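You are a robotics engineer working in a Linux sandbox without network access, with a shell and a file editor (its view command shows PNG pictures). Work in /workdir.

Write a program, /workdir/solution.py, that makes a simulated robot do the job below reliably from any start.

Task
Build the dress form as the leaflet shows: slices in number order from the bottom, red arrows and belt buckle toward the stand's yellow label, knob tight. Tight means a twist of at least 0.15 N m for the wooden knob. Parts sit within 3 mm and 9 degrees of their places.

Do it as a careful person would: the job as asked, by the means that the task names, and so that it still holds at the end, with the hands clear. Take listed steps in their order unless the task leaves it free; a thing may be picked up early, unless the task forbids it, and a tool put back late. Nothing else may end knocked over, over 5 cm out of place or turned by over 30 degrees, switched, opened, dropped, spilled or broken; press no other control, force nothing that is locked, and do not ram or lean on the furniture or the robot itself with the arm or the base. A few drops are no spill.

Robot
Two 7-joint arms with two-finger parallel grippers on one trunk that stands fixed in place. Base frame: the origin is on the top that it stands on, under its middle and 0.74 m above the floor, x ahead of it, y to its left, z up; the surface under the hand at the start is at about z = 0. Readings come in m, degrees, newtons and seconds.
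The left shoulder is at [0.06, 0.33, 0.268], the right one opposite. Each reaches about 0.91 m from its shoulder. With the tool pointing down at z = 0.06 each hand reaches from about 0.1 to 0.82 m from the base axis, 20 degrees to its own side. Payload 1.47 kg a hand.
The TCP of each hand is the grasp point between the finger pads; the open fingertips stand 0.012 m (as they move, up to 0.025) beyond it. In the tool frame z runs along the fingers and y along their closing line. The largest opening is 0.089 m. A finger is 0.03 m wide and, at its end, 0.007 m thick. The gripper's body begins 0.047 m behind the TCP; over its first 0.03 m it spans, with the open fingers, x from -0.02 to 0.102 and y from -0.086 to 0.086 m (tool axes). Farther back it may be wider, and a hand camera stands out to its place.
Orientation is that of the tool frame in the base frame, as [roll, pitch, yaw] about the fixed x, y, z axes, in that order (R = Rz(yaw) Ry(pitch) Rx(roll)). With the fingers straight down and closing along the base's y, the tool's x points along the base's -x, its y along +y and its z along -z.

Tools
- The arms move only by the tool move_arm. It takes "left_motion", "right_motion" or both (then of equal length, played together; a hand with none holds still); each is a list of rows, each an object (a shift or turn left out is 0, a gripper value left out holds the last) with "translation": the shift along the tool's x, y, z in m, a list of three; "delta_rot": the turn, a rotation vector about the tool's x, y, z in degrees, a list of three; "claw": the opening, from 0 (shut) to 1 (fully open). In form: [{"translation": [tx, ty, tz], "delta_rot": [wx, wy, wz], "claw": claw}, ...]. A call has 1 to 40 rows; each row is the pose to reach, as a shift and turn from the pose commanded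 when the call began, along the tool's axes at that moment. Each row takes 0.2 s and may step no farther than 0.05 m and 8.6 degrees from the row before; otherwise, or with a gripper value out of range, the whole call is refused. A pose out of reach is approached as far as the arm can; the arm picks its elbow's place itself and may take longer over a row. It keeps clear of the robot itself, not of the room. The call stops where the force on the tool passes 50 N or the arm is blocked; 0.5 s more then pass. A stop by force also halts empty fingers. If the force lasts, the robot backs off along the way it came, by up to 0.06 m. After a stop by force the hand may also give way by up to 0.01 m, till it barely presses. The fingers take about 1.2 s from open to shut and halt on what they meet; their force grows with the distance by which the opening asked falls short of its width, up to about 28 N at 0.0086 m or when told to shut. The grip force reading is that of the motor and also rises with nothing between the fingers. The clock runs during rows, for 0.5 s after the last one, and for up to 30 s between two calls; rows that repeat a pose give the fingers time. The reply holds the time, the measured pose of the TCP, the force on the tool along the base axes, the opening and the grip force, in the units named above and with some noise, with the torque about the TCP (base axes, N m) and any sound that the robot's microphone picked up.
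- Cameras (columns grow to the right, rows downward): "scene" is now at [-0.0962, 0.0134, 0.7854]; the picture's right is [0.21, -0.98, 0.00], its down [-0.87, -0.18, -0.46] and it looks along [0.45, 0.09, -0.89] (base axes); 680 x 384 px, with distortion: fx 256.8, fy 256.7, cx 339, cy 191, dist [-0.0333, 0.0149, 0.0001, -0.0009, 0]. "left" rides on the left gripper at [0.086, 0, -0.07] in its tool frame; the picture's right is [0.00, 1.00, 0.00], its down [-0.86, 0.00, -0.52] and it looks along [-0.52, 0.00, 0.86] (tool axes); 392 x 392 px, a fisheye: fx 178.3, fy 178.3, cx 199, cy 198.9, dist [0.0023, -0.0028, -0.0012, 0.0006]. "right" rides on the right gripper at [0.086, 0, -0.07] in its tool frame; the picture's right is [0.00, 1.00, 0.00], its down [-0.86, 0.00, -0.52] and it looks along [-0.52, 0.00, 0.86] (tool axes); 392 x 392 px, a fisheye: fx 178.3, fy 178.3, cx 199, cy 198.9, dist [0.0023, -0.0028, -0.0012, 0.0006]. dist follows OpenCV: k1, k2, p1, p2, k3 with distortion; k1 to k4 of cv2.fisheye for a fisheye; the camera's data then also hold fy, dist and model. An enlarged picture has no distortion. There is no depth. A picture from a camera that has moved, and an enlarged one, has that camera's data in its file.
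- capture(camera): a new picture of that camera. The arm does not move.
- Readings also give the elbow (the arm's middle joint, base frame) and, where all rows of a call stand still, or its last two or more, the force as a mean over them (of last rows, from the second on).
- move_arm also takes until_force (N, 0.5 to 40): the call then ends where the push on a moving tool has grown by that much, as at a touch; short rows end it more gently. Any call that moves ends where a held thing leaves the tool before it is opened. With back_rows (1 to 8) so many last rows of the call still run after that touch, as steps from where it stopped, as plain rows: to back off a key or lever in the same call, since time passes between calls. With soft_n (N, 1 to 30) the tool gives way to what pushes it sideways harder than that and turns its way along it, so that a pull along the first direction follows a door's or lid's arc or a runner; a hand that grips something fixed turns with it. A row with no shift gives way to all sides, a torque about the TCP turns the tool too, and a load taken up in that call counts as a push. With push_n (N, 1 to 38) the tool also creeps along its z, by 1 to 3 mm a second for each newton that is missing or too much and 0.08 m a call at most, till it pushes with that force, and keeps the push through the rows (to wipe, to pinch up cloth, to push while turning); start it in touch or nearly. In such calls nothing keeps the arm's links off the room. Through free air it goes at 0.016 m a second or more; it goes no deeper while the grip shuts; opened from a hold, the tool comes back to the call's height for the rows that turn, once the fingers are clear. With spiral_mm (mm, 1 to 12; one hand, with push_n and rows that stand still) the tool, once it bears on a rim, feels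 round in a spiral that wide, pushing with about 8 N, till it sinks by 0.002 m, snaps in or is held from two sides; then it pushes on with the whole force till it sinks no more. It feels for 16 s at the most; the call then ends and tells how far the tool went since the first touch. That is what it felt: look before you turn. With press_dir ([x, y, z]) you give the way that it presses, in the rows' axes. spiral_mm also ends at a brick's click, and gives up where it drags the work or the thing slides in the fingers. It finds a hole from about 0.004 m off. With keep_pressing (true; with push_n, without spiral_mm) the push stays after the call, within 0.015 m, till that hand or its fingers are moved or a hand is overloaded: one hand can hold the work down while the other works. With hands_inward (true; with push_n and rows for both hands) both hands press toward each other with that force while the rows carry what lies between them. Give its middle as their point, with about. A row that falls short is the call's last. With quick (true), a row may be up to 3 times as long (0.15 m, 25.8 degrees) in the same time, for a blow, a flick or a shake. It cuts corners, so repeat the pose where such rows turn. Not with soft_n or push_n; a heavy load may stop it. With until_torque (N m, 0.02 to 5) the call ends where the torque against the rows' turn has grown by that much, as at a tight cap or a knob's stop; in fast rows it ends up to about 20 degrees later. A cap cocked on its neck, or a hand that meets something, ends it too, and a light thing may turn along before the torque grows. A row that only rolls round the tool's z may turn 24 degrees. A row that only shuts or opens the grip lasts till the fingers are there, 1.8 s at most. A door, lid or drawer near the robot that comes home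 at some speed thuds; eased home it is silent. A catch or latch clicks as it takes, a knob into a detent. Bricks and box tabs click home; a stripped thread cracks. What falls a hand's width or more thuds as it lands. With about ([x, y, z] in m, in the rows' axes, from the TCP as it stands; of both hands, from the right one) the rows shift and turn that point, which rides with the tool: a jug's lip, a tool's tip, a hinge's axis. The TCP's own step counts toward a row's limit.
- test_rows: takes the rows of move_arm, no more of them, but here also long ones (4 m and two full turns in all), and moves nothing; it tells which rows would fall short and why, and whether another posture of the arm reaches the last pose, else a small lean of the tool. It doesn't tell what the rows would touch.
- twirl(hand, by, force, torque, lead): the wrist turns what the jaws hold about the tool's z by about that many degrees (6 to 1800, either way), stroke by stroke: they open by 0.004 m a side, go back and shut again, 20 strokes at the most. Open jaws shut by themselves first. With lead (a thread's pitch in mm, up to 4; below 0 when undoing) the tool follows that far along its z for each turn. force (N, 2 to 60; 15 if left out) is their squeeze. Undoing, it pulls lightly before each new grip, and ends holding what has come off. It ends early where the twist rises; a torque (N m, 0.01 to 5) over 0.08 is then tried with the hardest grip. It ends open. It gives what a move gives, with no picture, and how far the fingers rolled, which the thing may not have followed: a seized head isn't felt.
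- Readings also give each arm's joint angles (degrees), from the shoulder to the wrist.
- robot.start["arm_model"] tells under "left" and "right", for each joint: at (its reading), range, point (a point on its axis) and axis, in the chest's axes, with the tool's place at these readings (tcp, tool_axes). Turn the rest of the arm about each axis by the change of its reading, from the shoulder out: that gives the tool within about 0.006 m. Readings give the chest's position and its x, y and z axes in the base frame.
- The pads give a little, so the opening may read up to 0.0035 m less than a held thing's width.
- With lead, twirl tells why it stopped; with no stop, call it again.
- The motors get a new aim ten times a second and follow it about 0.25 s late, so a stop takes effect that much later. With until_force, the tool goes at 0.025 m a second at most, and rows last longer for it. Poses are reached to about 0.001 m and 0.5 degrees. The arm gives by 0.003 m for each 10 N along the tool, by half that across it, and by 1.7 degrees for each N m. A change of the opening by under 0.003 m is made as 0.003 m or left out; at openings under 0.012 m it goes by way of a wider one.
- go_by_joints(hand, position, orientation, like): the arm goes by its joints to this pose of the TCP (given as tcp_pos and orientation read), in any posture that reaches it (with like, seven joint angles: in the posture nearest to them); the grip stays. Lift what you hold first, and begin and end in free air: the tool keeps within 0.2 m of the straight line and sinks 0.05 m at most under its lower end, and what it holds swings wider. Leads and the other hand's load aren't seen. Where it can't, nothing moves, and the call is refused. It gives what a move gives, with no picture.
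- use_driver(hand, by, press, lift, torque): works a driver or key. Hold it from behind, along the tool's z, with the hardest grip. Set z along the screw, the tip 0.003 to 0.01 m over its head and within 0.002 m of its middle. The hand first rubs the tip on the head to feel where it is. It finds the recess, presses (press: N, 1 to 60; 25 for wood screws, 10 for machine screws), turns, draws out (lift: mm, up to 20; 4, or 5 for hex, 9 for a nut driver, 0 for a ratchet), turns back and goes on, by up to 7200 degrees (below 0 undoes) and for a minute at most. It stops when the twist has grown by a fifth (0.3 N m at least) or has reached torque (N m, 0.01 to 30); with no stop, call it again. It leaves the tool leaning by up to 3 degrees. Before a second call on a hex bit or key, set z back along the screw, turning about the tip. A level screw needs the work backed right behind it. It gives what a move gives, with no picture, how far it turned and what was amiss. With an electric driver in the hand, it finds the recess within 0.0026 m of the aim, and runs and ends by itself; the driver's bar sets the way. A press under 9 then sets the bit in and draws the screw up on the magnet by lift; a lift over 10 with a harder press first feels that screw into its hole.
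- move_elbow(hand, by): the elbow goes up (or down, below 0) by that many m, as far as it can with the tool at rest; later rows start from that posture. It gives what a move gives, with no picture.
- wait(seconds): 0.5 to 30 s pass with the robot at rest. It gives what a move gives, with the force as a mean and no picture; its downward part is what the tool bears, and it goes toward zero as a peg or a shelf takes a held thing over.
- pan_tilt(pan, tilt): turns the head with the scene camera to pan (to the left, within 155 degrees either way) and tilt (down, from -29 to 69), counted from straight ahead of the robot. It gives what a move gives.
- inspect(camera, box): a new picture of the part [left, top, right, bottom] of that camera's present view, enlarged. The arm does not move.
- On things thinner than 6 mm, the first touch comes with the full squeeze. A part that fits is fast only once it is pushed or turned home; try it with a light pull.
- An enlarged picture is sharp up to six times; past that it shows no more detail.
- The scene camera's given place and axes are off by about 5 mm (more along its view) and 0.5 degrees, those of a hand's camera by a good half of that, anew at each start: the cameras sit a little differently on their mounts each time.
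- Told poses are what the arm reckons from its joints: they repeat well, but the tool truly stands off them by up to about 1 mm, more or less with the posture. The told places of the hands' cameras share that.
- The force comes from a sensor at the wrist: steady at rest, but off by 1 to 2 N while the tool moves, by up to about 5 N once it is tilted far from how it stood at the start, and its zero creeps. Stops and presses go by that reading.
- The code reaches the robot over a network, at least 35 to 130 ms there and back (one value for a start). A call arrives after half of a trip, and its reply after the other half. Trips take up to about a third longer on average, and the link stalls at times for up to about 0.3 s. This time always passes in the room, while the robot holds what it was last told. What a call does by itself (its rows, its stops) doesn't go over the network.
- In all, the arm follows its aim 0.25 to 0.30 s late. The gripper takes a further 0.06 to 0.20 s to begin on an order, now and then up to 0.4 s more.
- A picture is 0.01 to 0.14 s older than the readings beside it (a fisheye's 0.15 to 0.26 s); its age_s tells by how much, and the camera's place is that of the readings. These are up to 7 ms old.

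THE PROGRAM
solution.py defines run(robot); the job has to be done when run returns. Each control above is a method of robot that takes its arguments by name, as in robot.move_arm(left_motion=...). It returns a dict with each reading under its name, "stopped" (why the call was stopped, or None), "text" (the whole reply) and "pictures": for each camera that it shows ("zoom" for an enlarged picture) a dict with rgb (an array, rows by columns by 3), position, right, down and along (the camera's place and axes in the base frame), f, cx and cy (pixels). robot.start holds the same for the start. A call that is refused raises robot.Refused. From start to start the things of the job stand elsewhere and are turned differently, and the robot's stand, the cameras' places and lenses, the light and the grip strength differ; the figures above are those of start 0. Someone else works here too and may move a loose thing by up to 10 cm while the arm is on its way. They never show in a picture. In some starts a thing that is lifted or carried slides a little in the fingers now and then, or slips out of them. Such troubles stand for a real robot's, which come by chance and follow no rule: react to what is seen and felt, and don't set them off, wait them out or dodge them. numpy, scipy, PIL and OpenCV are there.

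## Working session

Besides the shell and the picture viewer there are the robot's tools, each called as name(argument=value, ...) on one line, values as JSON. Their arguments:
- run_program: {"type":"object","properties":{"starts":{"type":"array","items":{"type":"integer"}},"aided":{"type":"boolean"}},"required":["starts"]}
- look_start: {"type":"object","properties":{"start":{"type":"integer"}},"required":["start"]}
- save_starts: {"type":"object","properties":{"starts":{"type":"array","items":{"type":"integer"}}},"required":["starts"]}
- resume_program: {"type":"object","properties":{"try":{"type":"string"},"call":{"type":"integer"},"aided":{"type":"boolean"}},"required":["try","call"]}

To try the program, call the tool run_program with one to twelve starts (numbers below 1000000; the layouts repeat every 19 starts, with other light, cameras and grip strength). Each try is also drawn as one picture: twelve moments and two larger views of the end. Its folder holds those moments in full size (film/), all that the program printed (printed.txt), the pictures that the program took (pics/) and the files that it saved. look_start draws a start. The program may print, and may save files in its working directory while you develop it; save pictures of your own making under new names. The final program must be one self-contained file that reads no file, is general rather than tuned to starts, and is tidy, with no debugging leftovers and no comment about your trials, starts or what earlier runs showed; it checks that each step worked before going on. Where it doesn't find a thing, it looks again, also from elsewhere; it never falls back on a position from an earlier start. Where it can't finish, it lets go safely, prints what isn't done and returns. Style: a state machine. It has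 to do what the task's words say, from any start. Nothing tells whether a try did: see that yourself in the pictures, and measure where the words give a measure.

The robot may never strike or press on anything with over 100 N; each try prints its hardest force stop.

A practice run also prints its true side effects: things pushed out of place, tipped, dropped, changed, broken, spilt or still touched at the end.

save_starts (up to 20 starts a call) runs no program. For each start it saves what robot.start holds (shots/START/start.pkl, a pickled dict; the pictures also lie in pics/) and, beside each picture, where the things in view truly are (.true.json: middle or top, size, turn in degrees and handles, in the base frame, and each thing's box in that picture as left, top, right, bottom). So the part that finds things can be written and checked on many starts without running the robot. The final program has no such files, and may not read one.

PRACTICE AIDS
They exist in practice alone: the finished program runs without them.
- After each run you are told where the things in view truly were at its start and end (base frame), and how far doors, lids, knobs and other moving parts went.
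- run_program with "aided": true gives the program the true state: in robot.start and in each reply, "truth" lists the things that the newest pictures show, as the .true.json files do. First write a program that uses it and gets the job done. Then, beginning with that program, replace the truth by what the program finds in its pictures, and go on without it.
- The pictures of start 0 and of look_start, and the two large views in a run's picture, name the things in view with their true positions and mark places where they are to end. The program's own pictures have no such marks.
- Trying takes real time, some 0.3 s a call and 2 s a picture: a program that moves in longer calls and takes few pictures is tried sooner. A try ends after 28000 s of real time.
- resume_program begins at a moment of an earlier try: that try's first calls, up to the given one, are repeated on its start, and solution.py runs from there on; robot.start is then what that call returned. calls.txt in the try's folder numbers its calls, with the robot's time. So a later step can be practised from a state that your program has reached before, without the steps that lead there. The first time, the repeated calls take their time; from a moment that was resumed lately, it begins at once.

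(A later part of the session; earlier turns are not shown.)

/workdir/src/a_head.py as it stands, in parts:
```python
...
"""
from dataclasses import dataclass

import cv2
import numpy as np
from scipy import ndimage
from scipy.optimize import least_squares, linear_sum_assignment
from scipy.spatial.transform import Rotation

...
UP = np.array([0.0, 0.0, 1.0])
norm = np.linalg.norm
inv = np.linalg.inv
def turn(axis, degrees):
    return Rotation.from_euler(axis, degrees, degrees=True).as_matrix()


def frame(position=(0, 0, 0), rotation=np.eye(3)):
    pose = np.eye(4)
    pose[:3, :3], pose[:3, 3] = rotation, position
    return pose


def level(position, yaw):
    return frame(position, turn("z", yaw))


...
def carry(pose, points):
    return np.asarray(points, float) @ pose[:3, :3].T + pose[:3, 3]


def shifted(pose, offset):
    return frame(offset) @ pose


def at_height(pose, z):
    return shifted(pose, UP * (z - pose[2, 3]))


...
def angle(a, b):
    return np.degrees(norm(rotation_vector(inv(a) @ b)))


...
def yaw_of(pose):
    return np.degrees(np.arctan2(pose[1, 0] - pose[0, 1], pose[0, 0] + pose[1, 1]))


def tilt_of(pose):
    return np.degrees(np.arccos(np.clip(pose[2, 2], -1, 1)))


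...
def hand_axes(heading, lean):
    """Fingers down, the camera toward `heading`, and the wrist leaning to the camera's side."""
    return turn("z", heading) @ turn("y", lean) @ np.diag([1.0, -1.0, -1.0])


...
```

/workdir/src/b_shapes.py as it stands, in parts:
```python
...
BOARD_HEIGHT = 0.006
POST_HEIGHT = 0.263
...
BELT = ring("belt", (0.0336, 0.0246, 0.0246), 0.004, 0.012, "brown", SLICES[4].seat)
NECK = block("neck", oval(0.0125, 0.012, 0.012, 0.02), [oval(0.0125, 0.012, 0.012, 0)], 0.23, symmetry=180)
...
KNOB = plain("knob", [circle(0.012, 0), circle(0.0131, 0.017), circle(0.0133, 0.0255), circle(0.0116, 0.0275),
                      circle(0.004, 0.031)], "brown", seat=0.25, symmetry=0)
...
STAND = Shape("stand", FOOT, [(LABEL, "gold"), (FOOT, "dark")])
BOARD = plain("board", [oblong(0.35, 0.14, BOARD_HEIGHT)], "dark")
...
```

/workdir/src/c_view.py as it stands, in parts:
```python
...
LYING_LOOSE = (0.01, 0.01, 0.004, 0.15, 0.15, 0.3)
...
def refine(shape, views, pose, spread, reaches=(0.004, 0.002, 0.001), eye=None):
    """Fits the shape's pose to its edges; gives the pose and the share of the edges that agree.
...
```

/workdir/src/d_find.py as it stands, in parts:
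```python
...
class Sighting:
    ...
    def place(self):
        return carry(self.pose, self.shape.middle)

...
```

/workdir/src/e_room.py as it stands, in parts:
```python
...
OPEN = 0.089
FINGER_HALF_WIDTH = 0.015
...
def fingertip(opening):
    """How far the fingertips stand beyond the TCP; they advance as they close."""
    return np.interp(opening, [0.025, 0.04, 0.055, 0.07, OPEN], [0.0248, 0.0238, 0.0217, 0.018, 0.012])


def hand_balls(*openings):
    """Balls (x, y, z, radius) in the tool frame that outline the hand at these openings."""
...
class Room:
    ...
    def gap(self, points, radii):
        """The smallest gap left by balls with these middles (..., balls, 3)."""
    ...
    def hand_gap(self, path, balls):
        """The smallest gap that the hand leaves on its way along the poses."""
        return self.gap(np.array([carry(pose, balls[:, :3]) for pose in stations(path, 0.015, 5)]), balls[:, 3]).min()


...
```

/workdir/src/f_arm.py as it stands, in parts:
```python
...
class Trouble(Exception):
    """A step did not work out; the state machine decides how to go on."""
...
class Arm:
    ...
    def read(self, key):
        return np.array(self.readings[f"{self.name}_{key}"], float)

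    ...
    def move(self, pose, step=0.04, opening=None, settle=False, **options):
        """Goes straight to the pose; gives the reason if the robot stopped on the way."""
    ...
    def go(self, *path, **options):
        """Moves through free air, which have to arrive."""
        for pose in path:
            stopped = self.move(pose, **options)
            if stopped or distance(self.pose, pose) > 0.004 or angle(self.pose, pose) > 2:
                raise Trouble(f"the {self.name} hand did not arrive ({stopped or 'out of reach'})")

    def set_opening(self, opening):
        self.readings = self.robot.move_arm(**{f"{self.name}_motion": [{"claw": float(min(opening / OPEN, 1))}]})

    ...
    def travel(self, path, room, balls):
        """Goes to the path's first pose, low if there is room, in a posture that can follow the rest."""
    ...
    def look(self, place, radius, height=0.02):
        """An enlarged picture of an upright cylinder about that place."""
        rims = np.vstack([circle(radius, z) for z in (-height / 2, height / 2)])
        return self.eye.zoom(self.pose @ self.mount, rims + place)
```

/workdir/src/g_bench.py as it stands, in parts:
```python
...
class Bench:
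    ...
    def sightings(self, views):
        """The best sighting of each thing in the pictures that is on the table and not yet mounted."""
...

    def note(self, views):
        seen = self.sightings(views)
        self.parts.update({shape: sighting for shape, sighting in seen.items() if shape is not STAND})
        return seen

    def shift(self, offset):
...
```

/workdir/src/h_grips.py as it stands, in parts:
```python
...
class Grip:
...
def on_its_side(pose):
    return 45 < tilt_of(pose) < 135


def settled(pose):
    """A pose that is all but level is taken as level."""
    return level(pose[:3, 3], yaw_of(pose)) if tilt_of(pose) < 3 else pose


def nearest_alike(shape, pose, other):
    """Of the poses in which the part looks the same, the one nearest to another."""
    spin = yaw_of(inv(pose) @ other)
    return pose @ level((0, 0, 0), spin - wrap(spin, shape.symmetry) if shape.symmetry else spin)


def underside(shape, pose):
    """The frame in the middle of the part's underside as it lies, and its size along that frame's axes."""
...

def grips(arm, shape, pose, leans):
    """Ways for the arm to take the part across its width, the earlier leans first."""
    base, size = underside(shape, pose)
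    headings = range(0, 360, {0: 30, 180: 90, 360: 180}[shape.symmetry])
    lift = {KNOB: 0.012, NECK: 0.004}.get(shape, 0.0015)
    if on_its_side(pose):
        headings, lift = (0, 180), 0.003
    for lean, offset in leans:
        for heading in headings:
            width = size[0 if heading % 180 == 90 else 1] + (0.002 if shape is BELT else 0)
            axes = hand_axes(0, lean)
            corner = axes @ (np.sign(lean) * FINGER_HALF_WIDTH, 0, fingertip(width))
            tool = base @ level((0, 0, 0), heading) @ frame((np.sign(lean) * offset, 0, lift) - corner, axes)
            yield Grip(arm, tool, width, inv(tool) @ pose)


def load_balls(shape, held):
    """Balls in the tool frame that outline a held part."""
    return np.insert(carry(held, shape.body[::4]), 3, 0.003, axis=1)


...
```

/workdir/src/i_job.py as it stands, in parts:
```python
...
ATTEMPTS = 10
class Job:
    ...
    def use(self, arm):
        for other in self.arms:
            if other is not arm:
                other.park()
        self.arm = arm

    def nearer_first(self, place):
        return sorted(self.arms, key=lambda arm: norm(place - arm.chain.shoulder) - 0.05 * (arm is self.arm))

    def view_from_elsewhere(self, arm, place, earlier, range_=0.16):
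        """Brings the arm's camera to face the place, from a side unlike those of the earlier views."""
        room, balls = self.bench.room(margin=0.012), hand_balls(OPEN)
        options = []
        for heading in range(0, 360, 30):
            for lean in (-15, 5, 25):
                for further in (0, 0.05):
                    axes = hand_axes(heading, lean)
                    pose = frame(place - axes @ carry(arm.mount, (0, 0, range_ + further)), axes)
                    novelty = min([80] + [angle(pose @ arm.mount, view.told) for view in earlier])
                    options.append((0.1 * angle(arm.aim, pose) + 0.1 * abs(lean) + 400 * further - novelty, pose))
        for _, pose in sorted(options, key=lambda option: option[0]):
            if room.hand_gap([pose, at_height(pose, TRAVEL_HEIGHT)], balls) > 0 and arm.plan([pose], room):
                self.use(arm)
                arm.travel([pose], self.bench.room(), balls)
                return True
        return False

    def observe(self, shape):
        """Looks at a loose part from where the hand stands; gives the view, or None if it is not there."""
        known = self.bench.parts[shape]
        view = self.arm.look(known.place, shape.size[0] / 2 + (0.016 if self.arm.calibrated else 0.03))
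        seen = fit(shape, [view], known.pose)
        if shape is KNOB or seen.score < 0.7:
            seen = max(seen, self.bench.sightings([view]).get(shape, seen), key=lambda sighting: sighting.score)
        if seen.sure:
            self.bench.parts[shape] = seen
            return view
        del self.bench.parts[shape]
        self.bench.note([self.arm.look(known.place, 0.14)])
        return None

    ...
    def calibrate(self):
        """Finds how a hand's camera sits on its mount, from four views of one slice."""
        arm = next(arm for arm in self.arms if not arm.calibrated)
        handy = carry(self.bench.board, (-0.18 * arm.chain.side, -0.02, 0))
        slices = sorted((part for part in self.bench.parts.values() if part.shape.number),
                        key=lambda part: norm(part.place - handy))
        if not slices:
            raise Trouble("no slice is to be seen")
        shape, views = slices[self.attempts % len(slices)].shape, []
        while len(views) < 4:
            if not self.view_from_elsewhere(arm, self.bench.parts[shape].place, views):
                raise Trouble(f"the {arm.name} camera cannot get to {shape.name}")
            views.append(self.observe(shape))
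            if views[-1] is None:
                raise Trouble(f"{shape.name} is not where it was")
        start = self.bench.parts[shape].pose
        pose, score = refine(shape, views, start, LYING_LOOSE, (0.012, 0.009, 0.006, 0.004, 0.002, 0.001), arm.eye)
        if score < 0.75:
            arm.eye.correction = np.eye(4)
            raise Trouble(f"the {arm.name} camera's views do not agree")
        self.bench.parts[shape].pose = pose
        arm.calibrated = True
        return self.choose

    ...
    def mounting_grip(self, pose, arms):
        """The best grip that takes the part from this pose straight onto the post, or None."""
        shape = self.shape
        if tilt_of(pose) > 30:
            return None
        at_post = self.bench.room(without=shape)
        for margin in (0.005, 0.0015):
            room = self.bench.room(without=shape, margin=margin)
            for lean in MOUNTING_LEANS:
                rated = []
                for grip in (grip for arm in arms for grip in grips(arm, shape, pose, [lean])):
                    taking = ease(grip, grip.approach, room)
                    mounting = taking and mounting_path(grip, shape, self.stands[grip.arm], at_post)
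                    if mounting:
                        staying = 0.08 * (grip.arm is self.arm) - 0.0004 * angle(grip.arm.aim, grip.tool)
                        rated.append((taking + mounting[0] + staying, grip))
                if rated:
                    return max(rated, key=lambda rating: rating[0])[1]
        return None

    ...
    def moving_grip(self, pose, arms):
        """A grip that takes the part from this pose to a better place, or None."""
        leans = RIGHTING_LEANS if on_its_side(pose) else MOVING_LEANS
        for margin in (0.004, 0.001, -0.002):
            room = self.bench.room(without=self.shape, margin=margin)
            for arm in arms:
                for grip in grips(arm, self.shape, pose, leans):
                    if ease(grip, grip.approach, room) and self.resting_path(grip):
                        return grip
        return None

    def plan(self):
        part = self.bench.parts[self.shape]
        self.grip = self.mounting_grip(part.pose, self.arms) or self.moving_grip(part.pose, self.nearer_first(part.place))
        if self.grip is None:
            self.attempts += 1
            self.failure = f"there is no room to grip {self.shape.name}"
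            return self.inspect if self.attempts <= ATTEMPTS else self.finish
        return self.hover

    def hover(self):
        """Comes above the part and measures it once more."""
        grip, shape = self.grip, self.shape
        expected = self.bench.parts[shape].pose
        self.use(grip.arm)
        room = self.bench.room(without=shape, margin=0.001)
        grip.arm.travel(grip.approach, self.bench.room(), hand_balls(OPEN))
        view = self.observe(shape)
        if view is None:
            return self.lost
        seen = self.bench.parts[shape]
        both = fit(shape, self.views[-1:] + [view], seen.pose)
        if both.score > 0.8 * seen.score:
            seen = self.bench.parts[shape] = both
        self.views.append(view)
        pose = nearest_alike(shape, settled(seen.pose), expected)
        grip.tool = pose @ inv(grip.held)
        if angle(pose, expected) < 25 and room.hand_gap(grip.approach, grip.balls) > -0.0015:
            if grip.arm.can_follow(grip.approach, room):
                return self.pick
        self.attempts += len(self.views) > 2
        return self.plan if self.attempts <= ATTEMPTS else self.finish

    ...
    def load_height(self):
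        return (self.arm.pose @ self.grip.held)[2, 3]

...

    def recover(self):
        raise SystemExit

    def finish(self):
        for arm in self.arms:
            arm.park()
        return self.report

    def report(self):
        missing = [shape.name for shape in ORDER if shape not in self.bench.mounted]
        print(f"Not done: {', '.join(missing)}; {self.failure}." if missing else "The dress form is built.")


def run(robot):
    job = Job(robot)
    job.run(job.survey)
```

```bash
        if name=='hover' and r==self.pick: s=self.bench.parts[self.shape]; print('   final',_p(s.pose),f'q{s.score:.2f}',_err(s.shape,s.pose))
        if name in('check','survey','release','set_down','carry_to_post') and SAVE: _save(self,r)
        return r
    setattr(Job,name,g)
def _save(job,nxt):
    import pickle
    d=dict(n=_D['n'],next=nxt.__name__,parts={s.name:(v.pose,v.score) for s,v in job.bench.parts.items()},mounted=[s.name for s in job.bench.mounted],
           bench=(job.bench.board,job.bench.leaflet,job.bench.stand),stands={a.name:p for a,p in job.stands.items()},head=(job.head.correction,job.head.cast),
           arms={a.name:dict(aim=a.aim,calibrated=a.calibrated,parked=a.parked,mount=a.mount,corr=a.eye.correction,cast=a.eye.cast) for a in job.arms},
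           arm=job.arm and job.arm.name,grip=job.grip and (job.grip.tool,job.grip.width,job.grip.held),holding=job.holding,attempts=job.attempts,
           extra={k:v for k,v in job.__dict__.items() if isinstance(v,(np.ndarray,int,float,bool))})
    pickle.dump(d,open(f"state_{_D['n']}.pkl",'wb'))
for _n in [n for n,f in list(Job.__dict__.items()) if callable(f) and n in STATES.split()]: _wrap(_n)
def run(robot):
    np.set_printoptions(suppress=True,linewidth=200)
    r=_Robot(robot)
    try:
        if RESUME is None: Job(r).run()
        else: _resume(r)
    except SystemExit: print('exit')
    except Exception: traceback.print_exc(file=__import__('sys').stdout)
    print('calls',_D['n'],'clock',_D['clock'])
def _resume(r):
    import pickle,base64,zlib
    first,d=pickle.loads(zlib.decompress(base64.b64decode(RESUME)))
    now=r.start; r.start=first
    for c in first['pictures'].values(): c['rgb']=np.full(c['rgb'],128,np.uint8)
    job=Job(r); _D['job']=job; _D['n']=d['n']; by={s.name:s for s in ORDER}; arms={a.name:a for a in job.arms}
    job.bench.parts={by[n]:Sighting(by[n],*v) for n,v in d['parts'].items()}; job.bench.mounted=[by[n] for n in d['mounted']]
    job.bench.board,job.bench.leaflet,job.bench.stand=d['bench']; job.stands={arms[n]:p for n,p in d['stands'].items()}; job.head.correction,job.head.cast=d['head']
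    for n,v in d['arms'].items():
        a=arms[n]; a.aim,a.calibrated,a.parked,a.mount,a.eye.correction,a.eye.cast=[v[k] for k in('aim','calibrated','parked','mount','corr','cast')]
        a.readings=now if n+'_tcp_pos' in now else r.wait(seconds=0.5)
    job.arm=arms.get(d['arm']); job.grip=d['grip'] and Grip(job.arm,*d['grip']); job.__dict__.update(d['extra'])
    if 'experiment' in globals(): return experiment(job,r)
    job.run(getattr(job,d['next']))
E
cat > build.py <<'E'
"""build.py final | dev [state.pkl [experiment.py]]"""
import sys,os,pickle,zlib,base64,glob
src=''.join(open(f).read() for f in sorted(glob.glob('/workdir/src/*.py')))
if sys.argv[1]!='final':
    resume=None
    if len(sys.argv)>2:
        d=pickle.load(open(sys.argv[2],'rb')); s=int(os.path.dirname(sys.argv[2]).split('start')[1])
        first=pickle.load(open(os.path.dirname(sys.argv[2])+'/first.pkl','rb'))
        resume=base64.b64encode(zlib.compress(pickle.dumps((first,d)))).decode(); print('resume at call',d['n'],d['next'])
    states='after observe survey calibrate locate_post search inspect lost plan hover pick carry_to_post align thread feel lower release check screw tighten set_down recover back_off finish turn_over'
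    src+=f"\n\nRESUME={resume!r}\nVERBOSE={int(os.environ.get('V',0))}\nSAVE=True\nSTATES={states!r}\n"+open('/workdir/dev/dbg.py').read()
    if len(sys.argv)>3: src+=open(sys.argv[3]).read()
open('/workdir/solution.py','w').write(src)
compile(src,'solution.py','exec'); print(src.count('\n'),'lines')
E
python - <<'E'
s=open('/workdir/dev/dbg.py').read()
s=s.replace("""        if RESUME is None: Job(r).run()
""","""        if RESUME is None:
            import pickle
            first={k:v for k,v in robot.start.items() if k not in('pictures','truth')}; first['pictures']={c:dict(p,rgb=p['rgb'].shape) for c,p in robot.start['pictures'].items()}
            pickle.dump(first,open('first.pkl','wb'))
            job=Job(r); job.run(job.survey)
""")
open('/workdir/dev/dbg.py','w').write(s)
s=open('/workdir/src/i_job.py').read()
s=s.replace("""    def run(self):
        state = self.survey
""","""    def run(self, state):
""").replace("    Job(robot).run()","    job = Job(robot)\n    job.run(job.survey)")
open('/workdir/src/i_job.py','w').write(s)
E
python build.py dev; head -30 runs/008_start14/calls.txt | cut -c1-150
```

```text
1447 lines
1 1.6 s move_arm
2 6.9 s go_by_joints
3 9.0 s move_arm
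4 10.2 s move_arm
5 11.0 s move_arm
6 13.0 s move_arm
7 13.1 s inspect
8 14.3 s move_arm
9 16.3 s move_arm
10 18.5 s move_arm
11 20.1 s move_arm
12 20.2 s inspect
13 20.3 s inspect
14 22.2 s move_arm
15 23.6 s move_arm
16 24.4 s move_arm
17 25.3 s move_arm
18 26.1 s move_arm
19 26.9 s move_arm
20 27.7 s move_arm
21 28.5 s move_arm
22 29.3 s move_arm
23 30.1 s move_arm
24 31.0 s move_arm
25 31.8 s move_arm
26 32.6 s move_arm
27 33.4 s move_arm
28 33.5 s capture
29 35.3 s move_arm
30 37.1 s move_arm
```

```bash
cd /workdir && wc -l src/*.py && python -m pyflakes solution.py 2>&1 | head
```

```text
   99 src/a_head.py
   87 src/b_shapes.py
  119 src/c_view.py
  131 src/d_find.py
  156 src/e_room.py
  179 src/f_arm.py
   73 src/g_bench.py
  101 src/h_grips.py
  395 src/i_job.py
 1340 total
python3.13: No module named pyflakes
```

run_program(starts=[14], aided=true)

```text
start 14: the program ran to its end; ended at 87 s after 52 calls; force stops 0; side effects: form is still touched; picture: runs/012_start14/film.png
truly, at the start (base frame, m): dress form stand middle [0.336, 0.02, 0.138], turned -90.0 degrees; hem slice middle [0.348, -0.105, 0.015], turned -81.0 degrees; thigh slice middle [0.443, 0.145, 0.015], turned -104.0 degrees; hip slice middle [0.349, -0.21, 0.015], turned -85.0 degrees; high hip slice middle [0.258, 0.22, 0.015], turned 101.0 degrees; waist slice middle [0.266, -0.148, 0.015], turned 42.0 degrees; rib slice middle [0.208, 0.106, 0.015], turned -58.0 degrees; low bust slice middle [0.437, -0.209, 0.015], turned -104.0 degrees; high bust slice middle [0.342, 0.25, 0.015], turned -85.0 degrees; chest slice middle [0.439, -0.105, 0.015], turned -72.0 degrees; shoulder slice middle [0.346, 0.145, 0.015], turned -97.0 degrees; miniature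 belt middle [0.432, 0.29, 0.012], turned -99.0 degrees; neck block middle [0.315, 0.367, 0.016], turned 77.0 degrees; miniature choker middle [0.426, -0.378, 0.005], turned -147.0 degrees; wooden knob middle [0.098, -0.188, 0.016], turned -13.0 degrees; dress form board middle [0.346, 0.02, 0.003], turned -90.0 degrees
truly, at the end (base frame, m): dress form stand middle [0.336, 0.02, 0.138], turned -90.0 degrees; hem slice middle [0.378, -0.107, 0.015], turned -81.0 degrees; thigh slice middle [0.443, 0.145, 0.015], turned -104.0 degrees; hip slice middle [0.349, -0.21, 0.015], turned -85.0 degrees; high hip slice middle [0.258, 0.22, 0.015], turned 101.0 degrees; waist slice middle [0.266, -0.148, 0.015], turned 42.0 degrees; rib slice middle [0.208, 0.106, 0.015], turned -58.0 degrees; low bust slice middle [0.437, -0.209, 0.015], turned -104.0 degrees; high bust slice middle [0.342, 0.25, 0.015], turned -85.0 degrees; chest slice middle [0.439, -0.105, 0.015], turned -72.0 degrees; shoulder slice middle [0.346, 0.145, 0.015], turned -97.0 degrees; miniature belt middle [0.432, 0.29, 0.012], turned -99.0 degrees; neck block middle [0.315, 0.367, 0.016], turned 77.0 degrees; miniature choker middle [0.426, -0.378, 0.005], turned -147.0 degrees; wooden knob middle [0.098, -0.188, 0.016], turned -13.0 degrees; dress form board middle [0.346, 0.02, 0.003], turned -90.0 degrees
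 104.5   4.6] y-57.7 t4.1 ERR [ 3.  -2.2 -1.5] y0 t0
     neck q0.94 [319.5 368.8   5. ] y78.6 t5.1 ERR [ 3.8  1.2 -1.1] y2 t0
     slice 7 q0.96 [ 447.5 -216.8    6.4] y-105.8 t3.0 ERR [ 6.3 -6.4  0.2] y-2 t0
     choker q0.97 [ 427.8 -384.     5.7] y-4.4 t1.6 ERR [ 1.8 -5.9  5.2] y-0 t0
     stand [338.5  17.1   6. ] y-90.7 t0.0 missing []
[12s #15] calibrate slice 1 a0
   #17 observe True q0.86 [345.6 144.2  -0.1] y-96.7 t0.4 ERR [-0.4 -0.9 -6.1] y0 t0
   #19 observe True q0.87 [344.4 145.2  -0.2] y-97.0 t0.2 ERR [-1.6  0.2 -6.2] y-0 t0
   #21 observe True q0.82 [345.9 143.9  -0.2] y-96.7 t0.5 ERR [-0.  -1.  -6.2] y0 t0
   #23 observe True q0.86 [346.6 145.2  -0.2] y-97.5 t0.5 ERR [ 0.6  0.3 -6.2] y-1 t0
   #23 calibrate slice 10 q0.94 [345.9 145.1   5.9] y-96.9 t0.5 moved [ 0.2 -0.6  6.1] [0.4 0.5 0.7] ERR [-0.2  0.1 -0.1] y0 t0
   correction [ 0.2  2.3 -5.7]
[32s #23] locate_post slice 1 a0
   #29 locate_post stand q0.44 [335.7  20.4   6. ] y-89.8 t0.0 moved [-3.2 -2.9 -0. ] [0.  0.  0.9] ERR [-0.3  0.4 -0. ] y0 t0
[44s #29] calibrate slice 1 a0
   #33 observe True q0.78 [ 345.4 -207.5    7.2] y-85.2 t0.5 ERR [-0.6  2.6  1.2] y-0 t0
   #35 observe True q0.78 [ 344.9 -210.1    7.4] y-85.1 t0.3 ERR [-1.1  0.2  1.4] y-0 t0
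   #37 observe True q0.76 [ 347.3 -210.3    7.1] y-85.2 t0.4 ERR [ 1.3 -0.1  1.2] y-0 t0
   #39 observe True q0.77 [ 347.5 -207.7    7.4] y-85.1 t0.6 ERR [1.5 2.5 1.4] y-0 t0
   #39 calibrate slice 3 q0.96 [ 346.3 -208.9    7.5] y-85.1 t0.2 moved [ 1.1 -1.4  0.1] [-0.4 -0.1  0. ] ERR [0.2 1.3 1.5] y-0 t0
   correction [-0.8 -0.6 -0.7]
[64s #39] locate_post slice 1 a0
   #43 locate_post stand q0.38 [335.4  20.7   6. ] y-89.4 t0.0 moved [-0.3 -0.4  0. ] [-0.  -0.   0.4] ERR [-0.6  0.7 -0. ] y1 t0
[70s #43] plan slice 1 a0
[70s #43] inspect slice 1 a1
   #47 observe True q0.80 [ 346.  -103.9    7.4] y-80.8 t0.1 ERR [-0.   1.5  1.4] y0 t0
[77s #47] plan slice 1 a1
   grip right lean 35 head -81
[77s #47] hover slice 1 a1
   #49 observe True q0.83 [ 346.2 -104.6    7.7] y-81.3 t0.2 ERR [0.3 0.7 1.7] y-0 t0
   final [ 346.  -104.     7.2] y-81.1 t0.4 q0.82 ERR [0.  1.3 1.2] y-0 t0
[83s #49] pick slice 1 a1
   #52 move_arm right {'until_force': 6} F[-0.8, -0.3, 2.1] w0.0729  stopped in row 7 (right hand): the force on the tool changed by as much as was asked; the commanded pose now lies on the row's line, as far along as the tool got
   TROUBLE the hand met something on its way to slice 1
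[87s #52] recover slice 1 a2
exit
calls 52 clock 87.3
```

```bash
cd /workdir && head -20 runs/012_start14/printed.txt; tail -12 runs/012_start14/calls.txt; ls runs/012_start14 runs/012_start14/film
```

```text
[0s #0] survey slice 1 a0
   #6 find_sheet board q0.50 [349.1  13.7   0. ] y-90.7 t0.0 moved [-3.7 -0.9  0. ] [ 0.   0.  -0.7] 
   #6 find_sheet leaflet q0.79 [534.8   8.5   0. ] y-91.5 t0.0 moved [-3.5  0.7  0. ] [-0.   0.  -1.5] 
     belt q0.78 [438.4 290.3   5.5] y-96.8 t2.2 ERR [ 6.2  0.3 -0.5] y2 t0
     knob q0.90 [ 104.7 -195.8    2.4] y-0.9 t16.5 ERR [ 2.8 -5.9  1.2] y-0 t0
     slice 3 q0.80 [ 352.  -217.1    4.9] y-87.5 t4.1 ERR [ 5.5 -6.6 -0.9] y-3 t0
     slice 4 q0.86 [263.4 220.7   5.4] y104.2 t5.4 ERR [ 3.  -0.6 -0.8] y3 t0
     slice 1 q0.85 [ 351.3 -110.6    5.6] y-84.2 t4.9 ERR [ 4.8 -4.9 -0.3] y-3 t0
     slice 10 q0.86 [350.9 143.9   5.2] y-95.1 t3.0 ERR [ 4.5 -1.3 -0.9] y2 t0
     slice 5 q0.89 [ 270.7 -153.     6.2] y44.9 t6.4 ERR [ 3.7 -5.   0.1] y3 t0
     slice 8 q0.91 [350.8 250.7   5.1] y-82.2 t4.1 ERR [ 4.4 -0.3 -1.2] y3 t0
     slice 2 q0.92 [447.6 144.    5.1] y-100.8 t3.6 ERR [ 6.6 -1.8 -0.8] y3 t0
     slice 9 q0.94 [ 448.9 -110.7    4.7] y-74.6 t4.5 ERR [ 7.4 -5.8 -1.4] y-3 t0
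     slice 6 q0.94 [212.5 104.5   4.6] y-57.7 t4.1 ERR [ 3.  -2.2 -1.5] y0 t0
     neck q0.94 [319.5 368.8   5. ] y78.6 t5.1 ERR [ 3.8  1.2 -1.1] y2 t0
     slice 7 q0.96 [ 447.5 -216.8    6.4] y-105.8 t3.0 ERR [ 6.3 -6.4  0.2] y-2 t0
     choker q0.97 [ 427.8 -384.     5.7] y-4.4 t1.6 ERR [ 1.8 -5.9  5.2] y-0 t0
     stand [338.5  17.1   6. ] y-90.7 t0.0 missing []
[12s #15] calibrate slice 1 a0
   #17 observe True q0.86 [345.6 144.2  -0.1] y-96.7 t0.4 ERR [-0.4 -0.9 -6.1] y0 t0
41 66.8 s inspect
42 70.4 s move_arm
43 70.5 s inspect
44 73.0 s move_arm
45 74.8 s move_arm
46 77.4 s move_arm
47 77.5 s inspect
48 82.9 s move_arm
49 83.0 s inspect
50 84.4 s move_arm
51 85.3 s move_arm
52 87.3 s move_arm
runs/012_start14:
calls.txt
film
film.png
first.pkl
pics
printed.txt
solution.py
state_15.pkl

runs/012_start14/film:
00_0s.png
01_6s.png
02_12s.png
03_28s.png
04_34s.png
05_42s.png
06_49s.png
07_56s.png
08_64s.png
09_77s.png
10_83s.png
11_87s.png
```

View /workdir/runs/012_start14/film.png

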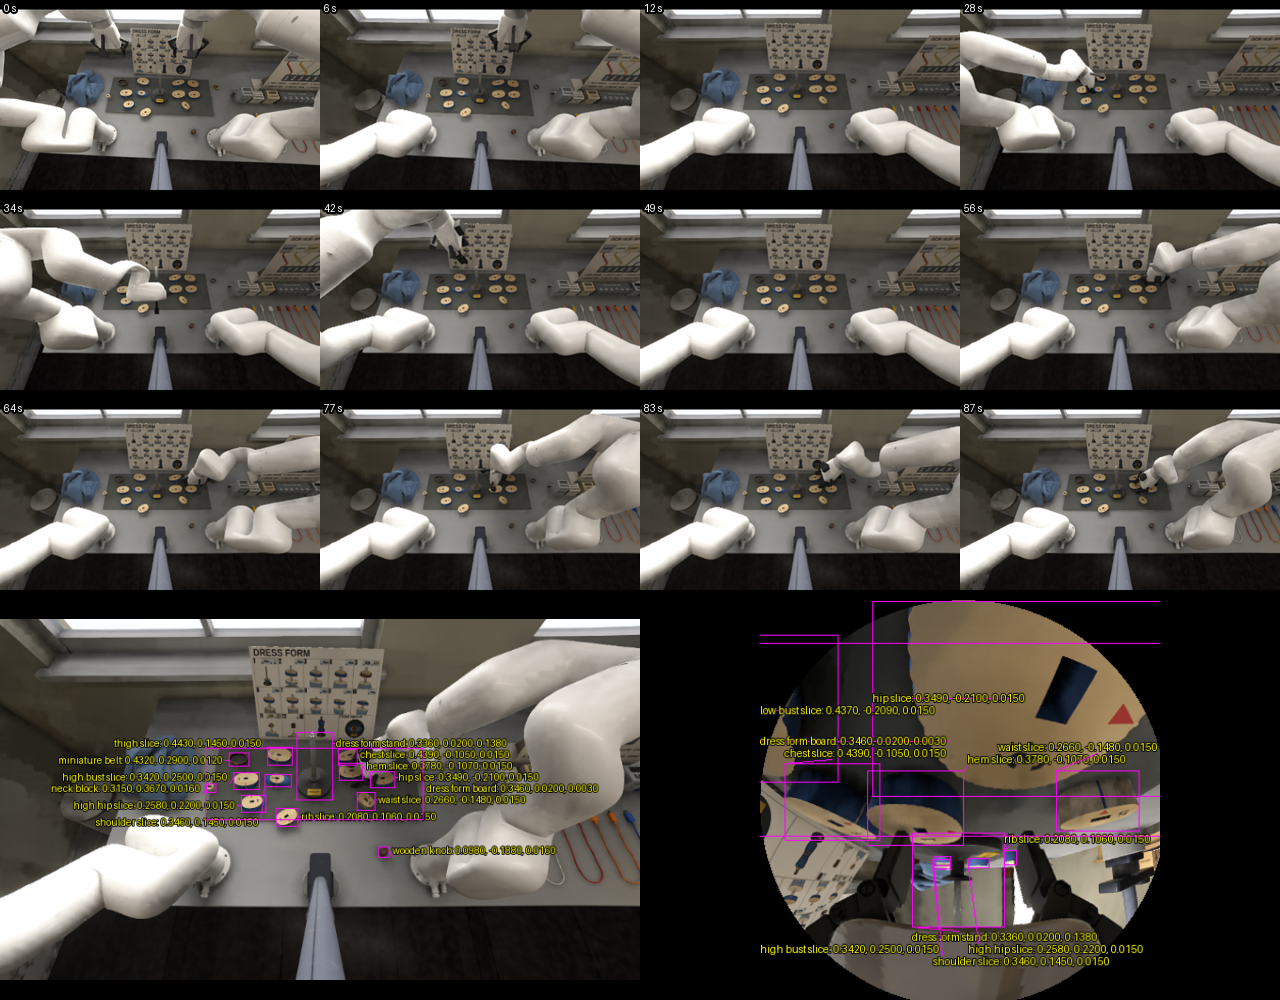

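```bash
cd /workdir && python - <<'E'
s=open('src/h_grips.py').read()
a=s.index('def settled'); b=s.index('def nearest_alike')
s=s[:a]+s[b:]
a=s.index('def grips('); b=s.index('def load_balls')
s=s[:a]+'''def grips(arm, shape, pose, leans, room):
    """Ways for the arm to take the part across its width, each as low as the room allows."""
    base, size = underside(shape, pose)
    headings = range(0, 360, {0: 30, 180: 90, 360: 180}[shape.symmetry])
    lowest = {KNOB: 0.012, NECK: 0.004}.get(shape, 0.0015)
    if on_its_side(pose):
        headings, lowest = (0, 180), 0.003
    for (lean, offset), heading in product(leans, headings):
        width = size[0 if heading % 180 == 90 else 1] + (0.002 if shape is BELT else 0)
        axes = hand_axes(0, lean)
        corner = axes @ (np.sign(lean) * FINGER_HALF_WIDTH, 0, fingertip(width))
        for lift in lowest + size[2] * np.array([0, 0.08, 0.18, 0.3]):
            tool = base @ level((0, 0, 0), heading) @ frame((np.sign(lean) * offset, 0, lift) - corner, axes)
            grip = Grip(arm, tool, width, inv(tool) @ pose)
            if room.hand_gap(grip.approach, grip.balls) > 0:
                yield grip
                break


'''+s[b:]
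open('src/h_grips.py','w').write(s)
s=open('src/a_head.py').read()
s=s.replace('from dataclasses import dataclass\n','from dataclasses import dataclass\nfrom itertools import product\n').replace('from scipy.optimize import least_squares, linear_sum_assignment\n','')
open('src/a_head.py','w').write(s)

s=open('src/g_bench.py').read()
s=s.replace('''    def note(self, views):
        seen = self.sightings(views)
        self.parts.update({shape: sighting for shape, sighting in seen.items() if shape is not STAND})
        return seen
''','''    def place(self, sighting, doubt):
        """Notes where a part is. One that is tilted by less than `doubt` degrees is taken to lie flat."""
        shape = sighting.shape
        if tilt_of(sighting.pose) < doubt:
            on_board = (abs(carry(inv(self.board), sighting.place)) < BOARD.size / 2)[:2].all()
            flat = level(sighting.place, yaw_of(sighting.pose)) @ frame(-shape.middle)
            floor = BOARD_HEIGHT if on_board else 0
            sighting.pose = at_height(flat, max(flat[2, 3], floor - 0.0005))
        self.parts[shape] = sighting

    def note(self, views):
        seen = self.sightings(views)
        for shape, sighting in seen.items():
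            if shape is not STAND:
                self.place(sighting, 30 if shape is KNOB else 8)
        return seen
''')
open('src/g_bench.py','w').write(s)

s=open('src/i_job.py').read()
s=s.replace('''    def view_from_elsewhere(self, arm, place, earlier, range_=0.16):''','''    def view_from_elsewhere(self, arm, place, earlier, range_=0.16, best_lean=0):''')
s=s.replace('''        for heading in range(0, 360, 30):
            for lean in (-15, 5, 25):
                for further in (0, 0.05):
                    axes = hand_axes(heading, lean)
                    pose = frame(place - axes @ carry(arm.mount, (0, 0, range_ + further)), axes)
                    novelty = min([80] + [angle(pose @ arm.mount, view.told) for view in earlier])
                    options.append((0.1 * angle(arm.aim, pose) + 0.1 * abs(lean) + 400 * further - novelty, pose))
''','''        for heading, lean, further in product(range(0, 360, 30), (-25, -10, 5, 25), (0, 0.05, 0.1)):
            axes = hand_axes(heading, lean)
            pose = frame(place - axes @ carry(arm.mount, (0, 0, range_ + further)), axes)
            novelty = min([80] + [angle(pose @ arm.mount, view.told) for view in earlier])
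            options.append((0.1 * angle(arm.aim, pose) + abs(lean - best_lean) + 400 * further - novelty, pose))
''')
s=s.replace('''            self.bench.parts[shape] = seen
            return view''','''            self.bench.place(seen, 10 if shape is KNOB else 3)
            return view''')
s=s.replace('''        while len(views) < 4:
            if not self.view_from_elsewhere(arm, self.bench.parts[shape].place, views):''','''        for lean in (-25, 25, -10, 25):
            if not self.view_from_elsewhere(arm, self.bench.parts[shape].place, views, best_lean=lean):''')
s=s.replace('''        pose, score = refine(shape, views, start, LYING_LOOSE, (0.012''','''        pose, score = refine(shape, views, at_height(start, BOARD_HEIGHT), LYING_LOOSE, (0.012''').replace("(0.012, 0.009, 0.006, 0.004, 0.002, 0.001), arm.eye)","\n                             (0.012, 0.009, 0.006, 0.004, 0.002, 0.001), arm.eye)").replace("LYING_LOOSE, \n","LYING_LOOSE,\n")
s=s.replace("grips(arm, shape, pose, [lean]))","grips(arm, shape, pose, [lean], room))").replace("grips(arm, self.shape, pose, leans):","grips(arm, self.shape, pose, leans, room):")
s=s.replace("for margin in (0.004, 0.001, -0.002):","for margin in (0.004, 0.001):")
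s=s.replace('''        if self.grip is None:
            self.attempts += 1
            self.failure = f"there is no room to grip {self.shape.name}"
            return self.inspect if self.attempts <= ATTEMPTS else self.finish
        return self.hover
''','''        if self.grip:
            return self.hover
        return self.drag if self.views else self.inspect

    def drag(self):
        """Draws a part that is hemmed in to where it has more room, with the closed fingers."""
        shape, part = self.shape, self.bench.parts[self.shape]
        room, balls = self.bench.room(without=shape, margin=0), hand_balls(0.0)
        base, size = underside(shape, part.pose)
        rim = carry(part.pose, shape.body)
        rim[:, 2] = base[2, 3] + 0.016
        shifts = [turn("z", bearing) @ (length, 0, 0) for bearing in range(0, 360, 20) for length in (0.02, 0.04)]
        shift = max(shifts, key=lambda way: room.gap(rim + way, 0) - 0.05 * norm(way)
                    + 5 * min(room.gap(rim + way / 2, 0), 0))
        depth = 0.004 if shape is BELT else size[2]
        for arm, heading in product(self.nearer_first(part.place), range(0, 360, 45)):
            touch = frame(carry(base, (0, 0, depth)) + fingertip(0) * UP, hand_axes(heading, 0))
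            path = [shifted(touch, 0.07 * UP), touch, shifted(touch, shift * (1.4 if shape is BELT else 1))]
            if room.hand_gap(path, balls) > -0.003 and arm.plan(path, room):
                break
        else:
            raise Trouble(f"there is no room to take {shape.name}")
        self.use(arm)
        arm.travel(path, self.bench.room(), hand_balls(OPEN))
        arm.set_opening(0)
        arm.go(shifted(touch, 0.015 * UP))
        arm.move(shifted(touch, -0.002 * UP), step=0.002, until_force=2)
        arm.move(at_height(path[2], arm.aim[2, 3]), step=0.004, push_n=4)
        arm.go(shifted(arm.aim, 0.06 * UP))
        arm.set_opening(OPEN)
        part.pose = shifted(part.pose, shift)
        self.attempts += 1
        return self.choose
''')
s=s.replace('''            seen = self.bench.parts[shape] = both
''','''            self.bench.place(both, 10 if shape is KNOB else 3)
''').replace("nearest_alike(shape, settled(seen.pose), expected)","nearest_alike(shape, self.bench.parts[shape].pose, expected)")
a=s.index('    def recover'); b=s.index('    def finish')
s=s[:a]+'''    def recover(self):
        """Gets the working hand clear, and goes on from what is to be seen then."""
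        arm, shape = self.arm, self.shape
        if arm is None or arm.parked:
            return self.survey if self.attempts <= ATTEMPTS else self.report
        arm.set_opening(0 if self.holding else max(arm.opening, self.grip.opening if self.grip else OPEN))
        if self.holding and arm.opening > self.grip.width - 0.01:
            if norm((arm.pose @ self.grip.held - self.bench.stand)[:2, 3]) < 0.03:
                rise = self.bench.stand[2, 3] + POST_HEIGHT + 0.02 - self.load_height()
                arm.move(shifted(arm.aim, max(rise, 0) * UP), step=0.015, soft_n=3)
            else:
                arm.go(shifted(arm.aim, 0.05 * UP))
            return self.set_down
        if self.holding:
            self.holding = False
            self.bench.parts.pop(shape, None)
        arm.go(shifted(arm.aim, max(0.04, 0.14 - arm.aim[2, 3]) * UP), opening=OPEN, settle=True)
        if shape not in self.bench.parts:
            return self.survey
        self.bench.note([arm.look(self.bench.parts[shape].place, 0.13)])
        return self.choose

'''+s[b:]
open('src/i_job.py','w').write(s)
s=open('build.py').read()
s=s.replace('plan hover','plan drag hover')
open('build.py','w').write(s)
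E
python build.py dev
```

```text
1503 lines
```

run_program(starts=[14,1], aided=true)

```text
start 14: the program ran to its end; ended at 667 s after 405 calls; force stops 0; side effects: none; picture: runs/013_start14/film.png
truly, at the start (base frame, m): dress form stand middle [0.336, 0.02, 0.138], turned -90.0 degrees; hem slice middle [0.348, -0.105, 0.015], turned -81.0 degrees; thigh slice middle [0.443, 0.145, 0.015], turned -104.0 degrees; hip slice middle [0.349, -0.21, 0.015], turned -85.0 degrees; high hip slice middle [0.258, 0.22, 0.015], turned 101.0 degrees; waist slice middle [0.266, -0.148, 0.015], turned 42.0 degrees; rib slice middle [0.208, 0.106, 0.015], turned -58.0 degrees; low bust slice middle [0.437, -0.209, 0.015], turned -104.0 degrees; high bust slice middle [0.342, 0.25, 0.015], turned -85.0 degrees; chest slice middle [0.439, -0.105, 0.015], turned -72.0 degrees; shoulder slice middle [0.346, 0.145, 0.015], turned -97.0 degrees; miniature belt middle [0.432, 0.29, 0.012], turned -99.0 degrees; neck block middle [0.315, 0.367, 0.016], turned 77.0 degrees; miniature choker middle [0.426, -0.378, 0.005], turned -147.0 degrees; wooden knob middle [0.098, -0.188, 0.016], turned -13.0 degrees; dress form board middle [0.346, 0.02, 0.003], turned -90.0 degrees
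truly, at the end (base frame, m): dress form stand middle [0.336, 0.02, 0.138], turned -90.0 degrees; hem slice middle [0.338, 0.021, 0.065], turned -90.0 degrees; thigh slice middle [0.339, 0.02, 0.083], turned -90.0 degrees; hip slice middle [0.339, 0.02, 0.101], turned -90.0 degrees; high hip slice middle [0.338, 0.02, 0.119], turned -90.0 degrees; waist slice middle [0.337, 0.021, 0.137], turned -90.0 degrees; rib slice middle [0.335, 0.02, 0.154], turned -90.0 degrees; low bust slice middle [0.332, 0.02, 0.172], turned -90.0 degrees; high bust slice middle [0.332, 0.02, 0.19], turned -89.0 degrees; chest slice middle [0.335, 0.02, 0.208], turned -90.0 degrees; shoulder slice middle [0.337, 0.021, 0.226], turned -90.0 degrees; miniature belt middle [0.336, 0.021, 0.134], turned -90.0 degrees; neck block middle [0.315, 0.367, 0.016], turned 77.0 degrees; miniature choker middle [0.426, -0.378, 0.005], turned -147.0 degrees; wooden knob middle [0.098, -0.188, 0.016], turned -13.0 degrees; white small plug middle [0.211, -0.659, 0.006], turned -90.0 degrees
 as much as was asked; the commanded pose now lies on the row's line, as far along as the tool got
[583s #346] release slice 10 a0
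[586s #348] check slice 10 a0
   #350 check slice 10 q0.88 [336.7  20.3 216.8] y-89.6 t0.1 moved [-0.6  0.4 -1.2] [-0.   0.1 -0.4] ERR [-0.3 -0.7 -0.2] y0 t0
[588s #350] inspect neck a0
   #354 observe True q1.00 [314.7 367.9   6.9] y76.8 t0.0 ERR [-0.3  0.9  0.9] y-0 t0
[593s #354] plan neck a0
   grip left lean 0 head -13
[593s #354] hover neck a0
   #358 observe True q1.00 [315.1 366.5   7.6] y76.8 t0.0 ERR [ 0.1 -0.5  1.6] y-0 t0
[601s #358] plan neck a0
   grip left lean 0 head -13
[601s #358] hover neck a0
   #362 observe True q1.00 [314.9 366.3   7.1] y76.7 t0.0 ERR [-0.1 -0.7  1.1] y-0 t0
[606s #362] plan neck a1
   grip left lean 0 head -13
[606s #362] hover neck a1
   #366 observe True q1.00 [316.1 366.6   7.1] y76.8 t0.0 ERR [ 1.1 -0.4  1.1] y-0 t0
[612s #366] plan neck a2
   grip left lean 0 head -13
[612s #366] hover neck a2
   #370 observe True q1.00 [315.2 366.5   7.5] y76.8 t0.0 ERR [ 0.2 -0.5  1.5] y-0 t0
[618s #370] plan neck a3
   grip left lean 0 head -13
[618s #370] hover neck a3
   #374 observe True q1.00 [315.1 366.3   7.8] y76.8 t0.0 ERR [ 0.1 -0.7  1.8] y-0 t0
[623s #374] plan neck a4
   grip left lean 0 head -13
[623s #374] hover neck a4
   #378 observe True q1.00 [315.1 366.5   7.2] y76.8 t0.0 ERR [ 0.1 -0.5  1.2] y-0 t0
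[629s #378] plan neck a5
   grip left lean 0 head -13
[629s #378] hover neck a5
   #382 observe True q1.00 [315.2 366.4   7.4] y76.9 t0.0 ERR [ 0.2 -0.6  1.4] y-0 t0
[635s #382] plan neck a6
   grip left lean 0 head -13
[635s #382] hover neck a6
   #386 observe True q1.00 [315.1 366.5   7.5] y76.8 t0.0 ERR [ 0.1 -0.5  1.5] y-0 t0
[640s #386] plan neck a7
   grip left lean 0 head -13
[640s #386] hover neck a7
   #390 observe True q1.00 [315.1 366.6   7.2] y76.9 t0.0 ERR [ 0.1 -0.4  1.2] y-0 t0
[646s #390] plan neck a8
   grip left lean 0 head -13
[646s #390] hover neck a8
   #394 observe True q1.00 [315.3 366.7   7.3] y76.9 t0.0 ERR [ 0.3 -0.3  1.3] y-0 t0
[651s #394] plan neck a9
   grip left lean 0 head -13
[651s #394] hover neck a9
   #398 observe True q1.00 [315.2 366.6   7.4] y76.9 t0.0 ERR [ 0.2 -0.4  1.4] y-0 t0
[657s #398] plan neck a10
   grip left lean 0 head -13
[657s #398] hover neck a10
   #402 observe True q1.00 [315.3 366.7   7.5] y76.8 t0.0 ERR [ 0.3 -0.3  1.5] y-0 t0
[663s #402] finish neck a11
Not done: neck, choker, knob; belt does not go down.
calls 404 clock 667.4

start 1: the program ran to its end; ended at 1277 s after 765 calls; force stops 0; side effects: none; picture: runs/013_start1/film.png
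truly, at the start (base frame, m): dress form stand middle [0.336, -0.03, 0.138], turned -90.0 degrees; hem slice middle [0.446, -0.022, 0.015], turned 87.0 degrees; thigh slice middle [0.443, 0.095, 0.015], turned -104.0 degrees; hip slice middle [0.349, -0.26, 0.015], turned -85.0 degrees; high hip slice middle [0.21, 0.134, 0.015], turned -36.0 degrees; waist slice middle [0.202, -0.24, 0.014], turned -70.0 degrees; rib slice middle [0.218, 0.027, 0.015], turned -48.0 degrees; low bust slice middle [0.437, -0.259, 0.015], turned -104.0 degrees; high bust slice middle [0.307, 0.255, 0.015], turned -29.0 degrees; chest slice middle [0.439, -0.155, 0.015], turned -72.0 degrees; shoulder slice middle [0.346, 0.095, 0.015], turned -97.0 degrees; miniature belt middle [0.44, 0.2, 0.012], turned -98.0 degrees; neck block middle [0.414, 0.307, 0.016], turned 60.0 degrees; miniature choker middle [0.347, -0.394, 0.008], turned 113.0 degrees; wooden knob middle [0.167, -0.145, 0.016], turned 84.0 degrees; dress form leaflet middle [0.6, -0.043, 0.133], turned -90.0 degrees
truly, at the end (base frame, m): dress form stand middle [0.336, -0.03, 0.138], turned -90.0 degrees; hem slice middle [0.446, -0.022, 0.015], turned 87.0 degrees; thigh slice middle [0.443, 0.095, 0.015], turned -104.0 degrees; hip slice middle [0.349, -0.26, 0.015], turned -85.0 degrees; high hip slice middle [0.21, 0.134, 0.015], turned -36.0 degrees; waist slice middle [0.202, -0.24, 0.014], turned -70.0 degrees; rib slice middle [0.218, 0.027, 0.015], turned -48.0 degrees; low bust slice middle [0.437, -0.259, 0.015], turned -104.0 degrees; high bust slice middle [0.307, 0.255, 0.015], turned -29.0 degrees; chest slice middle [0.439, -0.155, 0.015], turned -72.0 degrees; shoulder slice middle [0.346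, 0.095, 0.015], turned -97.0 degrees; miniature belt middle [0.44, 0.2, 0.012], turned -98.0 degrees; neck block middle [0.414, 0.307, 0.016], turned 60.0 degrees; miniature choker middle [0.347, -0.394, 0.008], turned 113.0 degrees; wooden knob middle [0.167, -0.145, 0.016], turned 84.0 degrees; yellow wide plug middle [0.211, -0.655, 0.006], turned -90.0 degrees
lice 4 q0.85 [209.8 135.7   5.5] y-37.7 t0.0 ERR [ 1.1  3.3 -0.5] y-2 t0
     slice 10 q0.86 [347.9  97.9   5.5] y-95.7 t0.0 ERR [ 1.9  2.9 -0.5] y1 t0
     neck q0.94 [417.9 312.2   5.5] y60.1 t0.0 ERR [ 3.9  5.2 -0.5] y0 t0
     choker q0.90 [ 344.7 -393.4    6.1] y0.0 t10.7 ERR [-2.3 -0.2  2.6] y0 t11
     slice 2 q0.92 [443.7  97.4   5.5] y-101.9 t0.0 ERR [ 3.2  1.9 -0.5] y2 t0
     slice 8 q0.92 [311.9 263.1   5.5] y-30.7 t0.0 ERR [ 2.9  4.7 -0.5] y-2 t0
     slice 5 q0.92 [ 202.2 -241.     7. ] y-70.0 t13.8 ERR [-1.9 -0.4  1.7] y-0 t15
     slice 6 q0.93 [219.9  30.3   5.1] y-50.3 t0.0 ERR [ 1.1  2.7 -0.9] y-2 t0
     slice 9 q0.94 [ 443.6 -155.6    5.5] y-73.5 t0.0 ERR [ 2.7 -1.2 -0.5] y-2 t0
     slice 7 q0.95 [ 441.3 -261.     6.5] y-105.6 t0.0 ERR [ 0.4 -0.9  0.5] y-2 t0
     stand [335.2 -29.4   6. ] y-90.0 t0.0 missing ['slice 1']
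[1171s #700] search slice 1 a10
   TROUBLE slice 1 is not to be found
[1269s #750] recover slice 1 a11
[1271s #752] survey slice 1 a11
   #756 find_sheet board q0.36 [365.6 -30.3   0. ] y-90.0 t0.0 moved [0.3 5.6 0. ] [ 0. -0. -0.] 
   #756 find_sheet leaflet q0.79 [510.5 -45.1   0. ] y-90.3 t0.0 moved [-4.9  5.   0. ] [-0.   0.  -0.3] 
     knob q1.00 [ 168.1 -145.3    2.4] y-1.0 t0.0 ERR [ 1.1 -0.3  1.9] y0 t0
     belt q0.84 [444.3 203.7   5.5] y-96.1 t0.0 ERR [ 4.3  3.7 -0.5] y2 t0
     slice 3 q0.80 [ 346.9 -261.3    5.5] y-86.7 t0.0 ERR [ 0.9 -1.2 -0.5] y-2 t0
     slice 4 q0.85 [209.8 135.7   5.6] y-37.8 t0.0 ERR [ 1.   3.3 -0.4] y-2 t0
     slice 10 q0.86 [347.8  97.9   5.5] y-95.8 t0.0 ERR [ 1.8  2.9 -0.5] y1 t0
     neck q0.93 [417.8 312.    5.5] y60.0 t0.0 ERR [ 3.8  5.  -0.5] y0 t0
     choker q0.92 [ 344.8 -393.4    6.1] y-5.0 t10.7 ERR [-2.3 -0.2  2.5] y0 t11
     slice 2 q0.92 [443.7  97.4   5.5] y-101.9 t0.0 ERR [ 3.2  1.9 -0.5] y2 t0
     slice 8 q0.92 [311.8 263.1   5.5] y-30.6 t0.0 ERR [ 2.8  4.7 -0.5] y-2 t0
     slice 5 q0.92 [ 202.2 -241.2    7. ] y-70.0 t14.1 ERR [-1.9 -0.5  1.7] y-0 t15
     slice 6 q0.93 [219.8  30.3   5.2] y-50.1 t0.0 ERR [ 1.   2.7 -0.8] y-2 t0
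     slice 9 q0.94 [ 443.6 -155.6    5.5] y-73.5 t0.0 ERR [ 2.7 -1.2 -0.5] y-2 t0
     slice 7 q0.96 [ 441.4 -261.1    6.4] y-105.6 t0.0 ERR [ 0.5 -1.   0.4] y-2 t0
     stand [335.2 -29.4   6. ] y-90.0 t0.0 missing ['slice 1']
[1276s #765] finish slice 1 a11
Not done: slice 1, slice 2, slice 3, slice 4, slice 5, belt, slice 6, slice 7, slice 8, slice 9, slice 10, neck, choker, knob; slice 1 is not to be found.
calls 765 clock 1276.4
```

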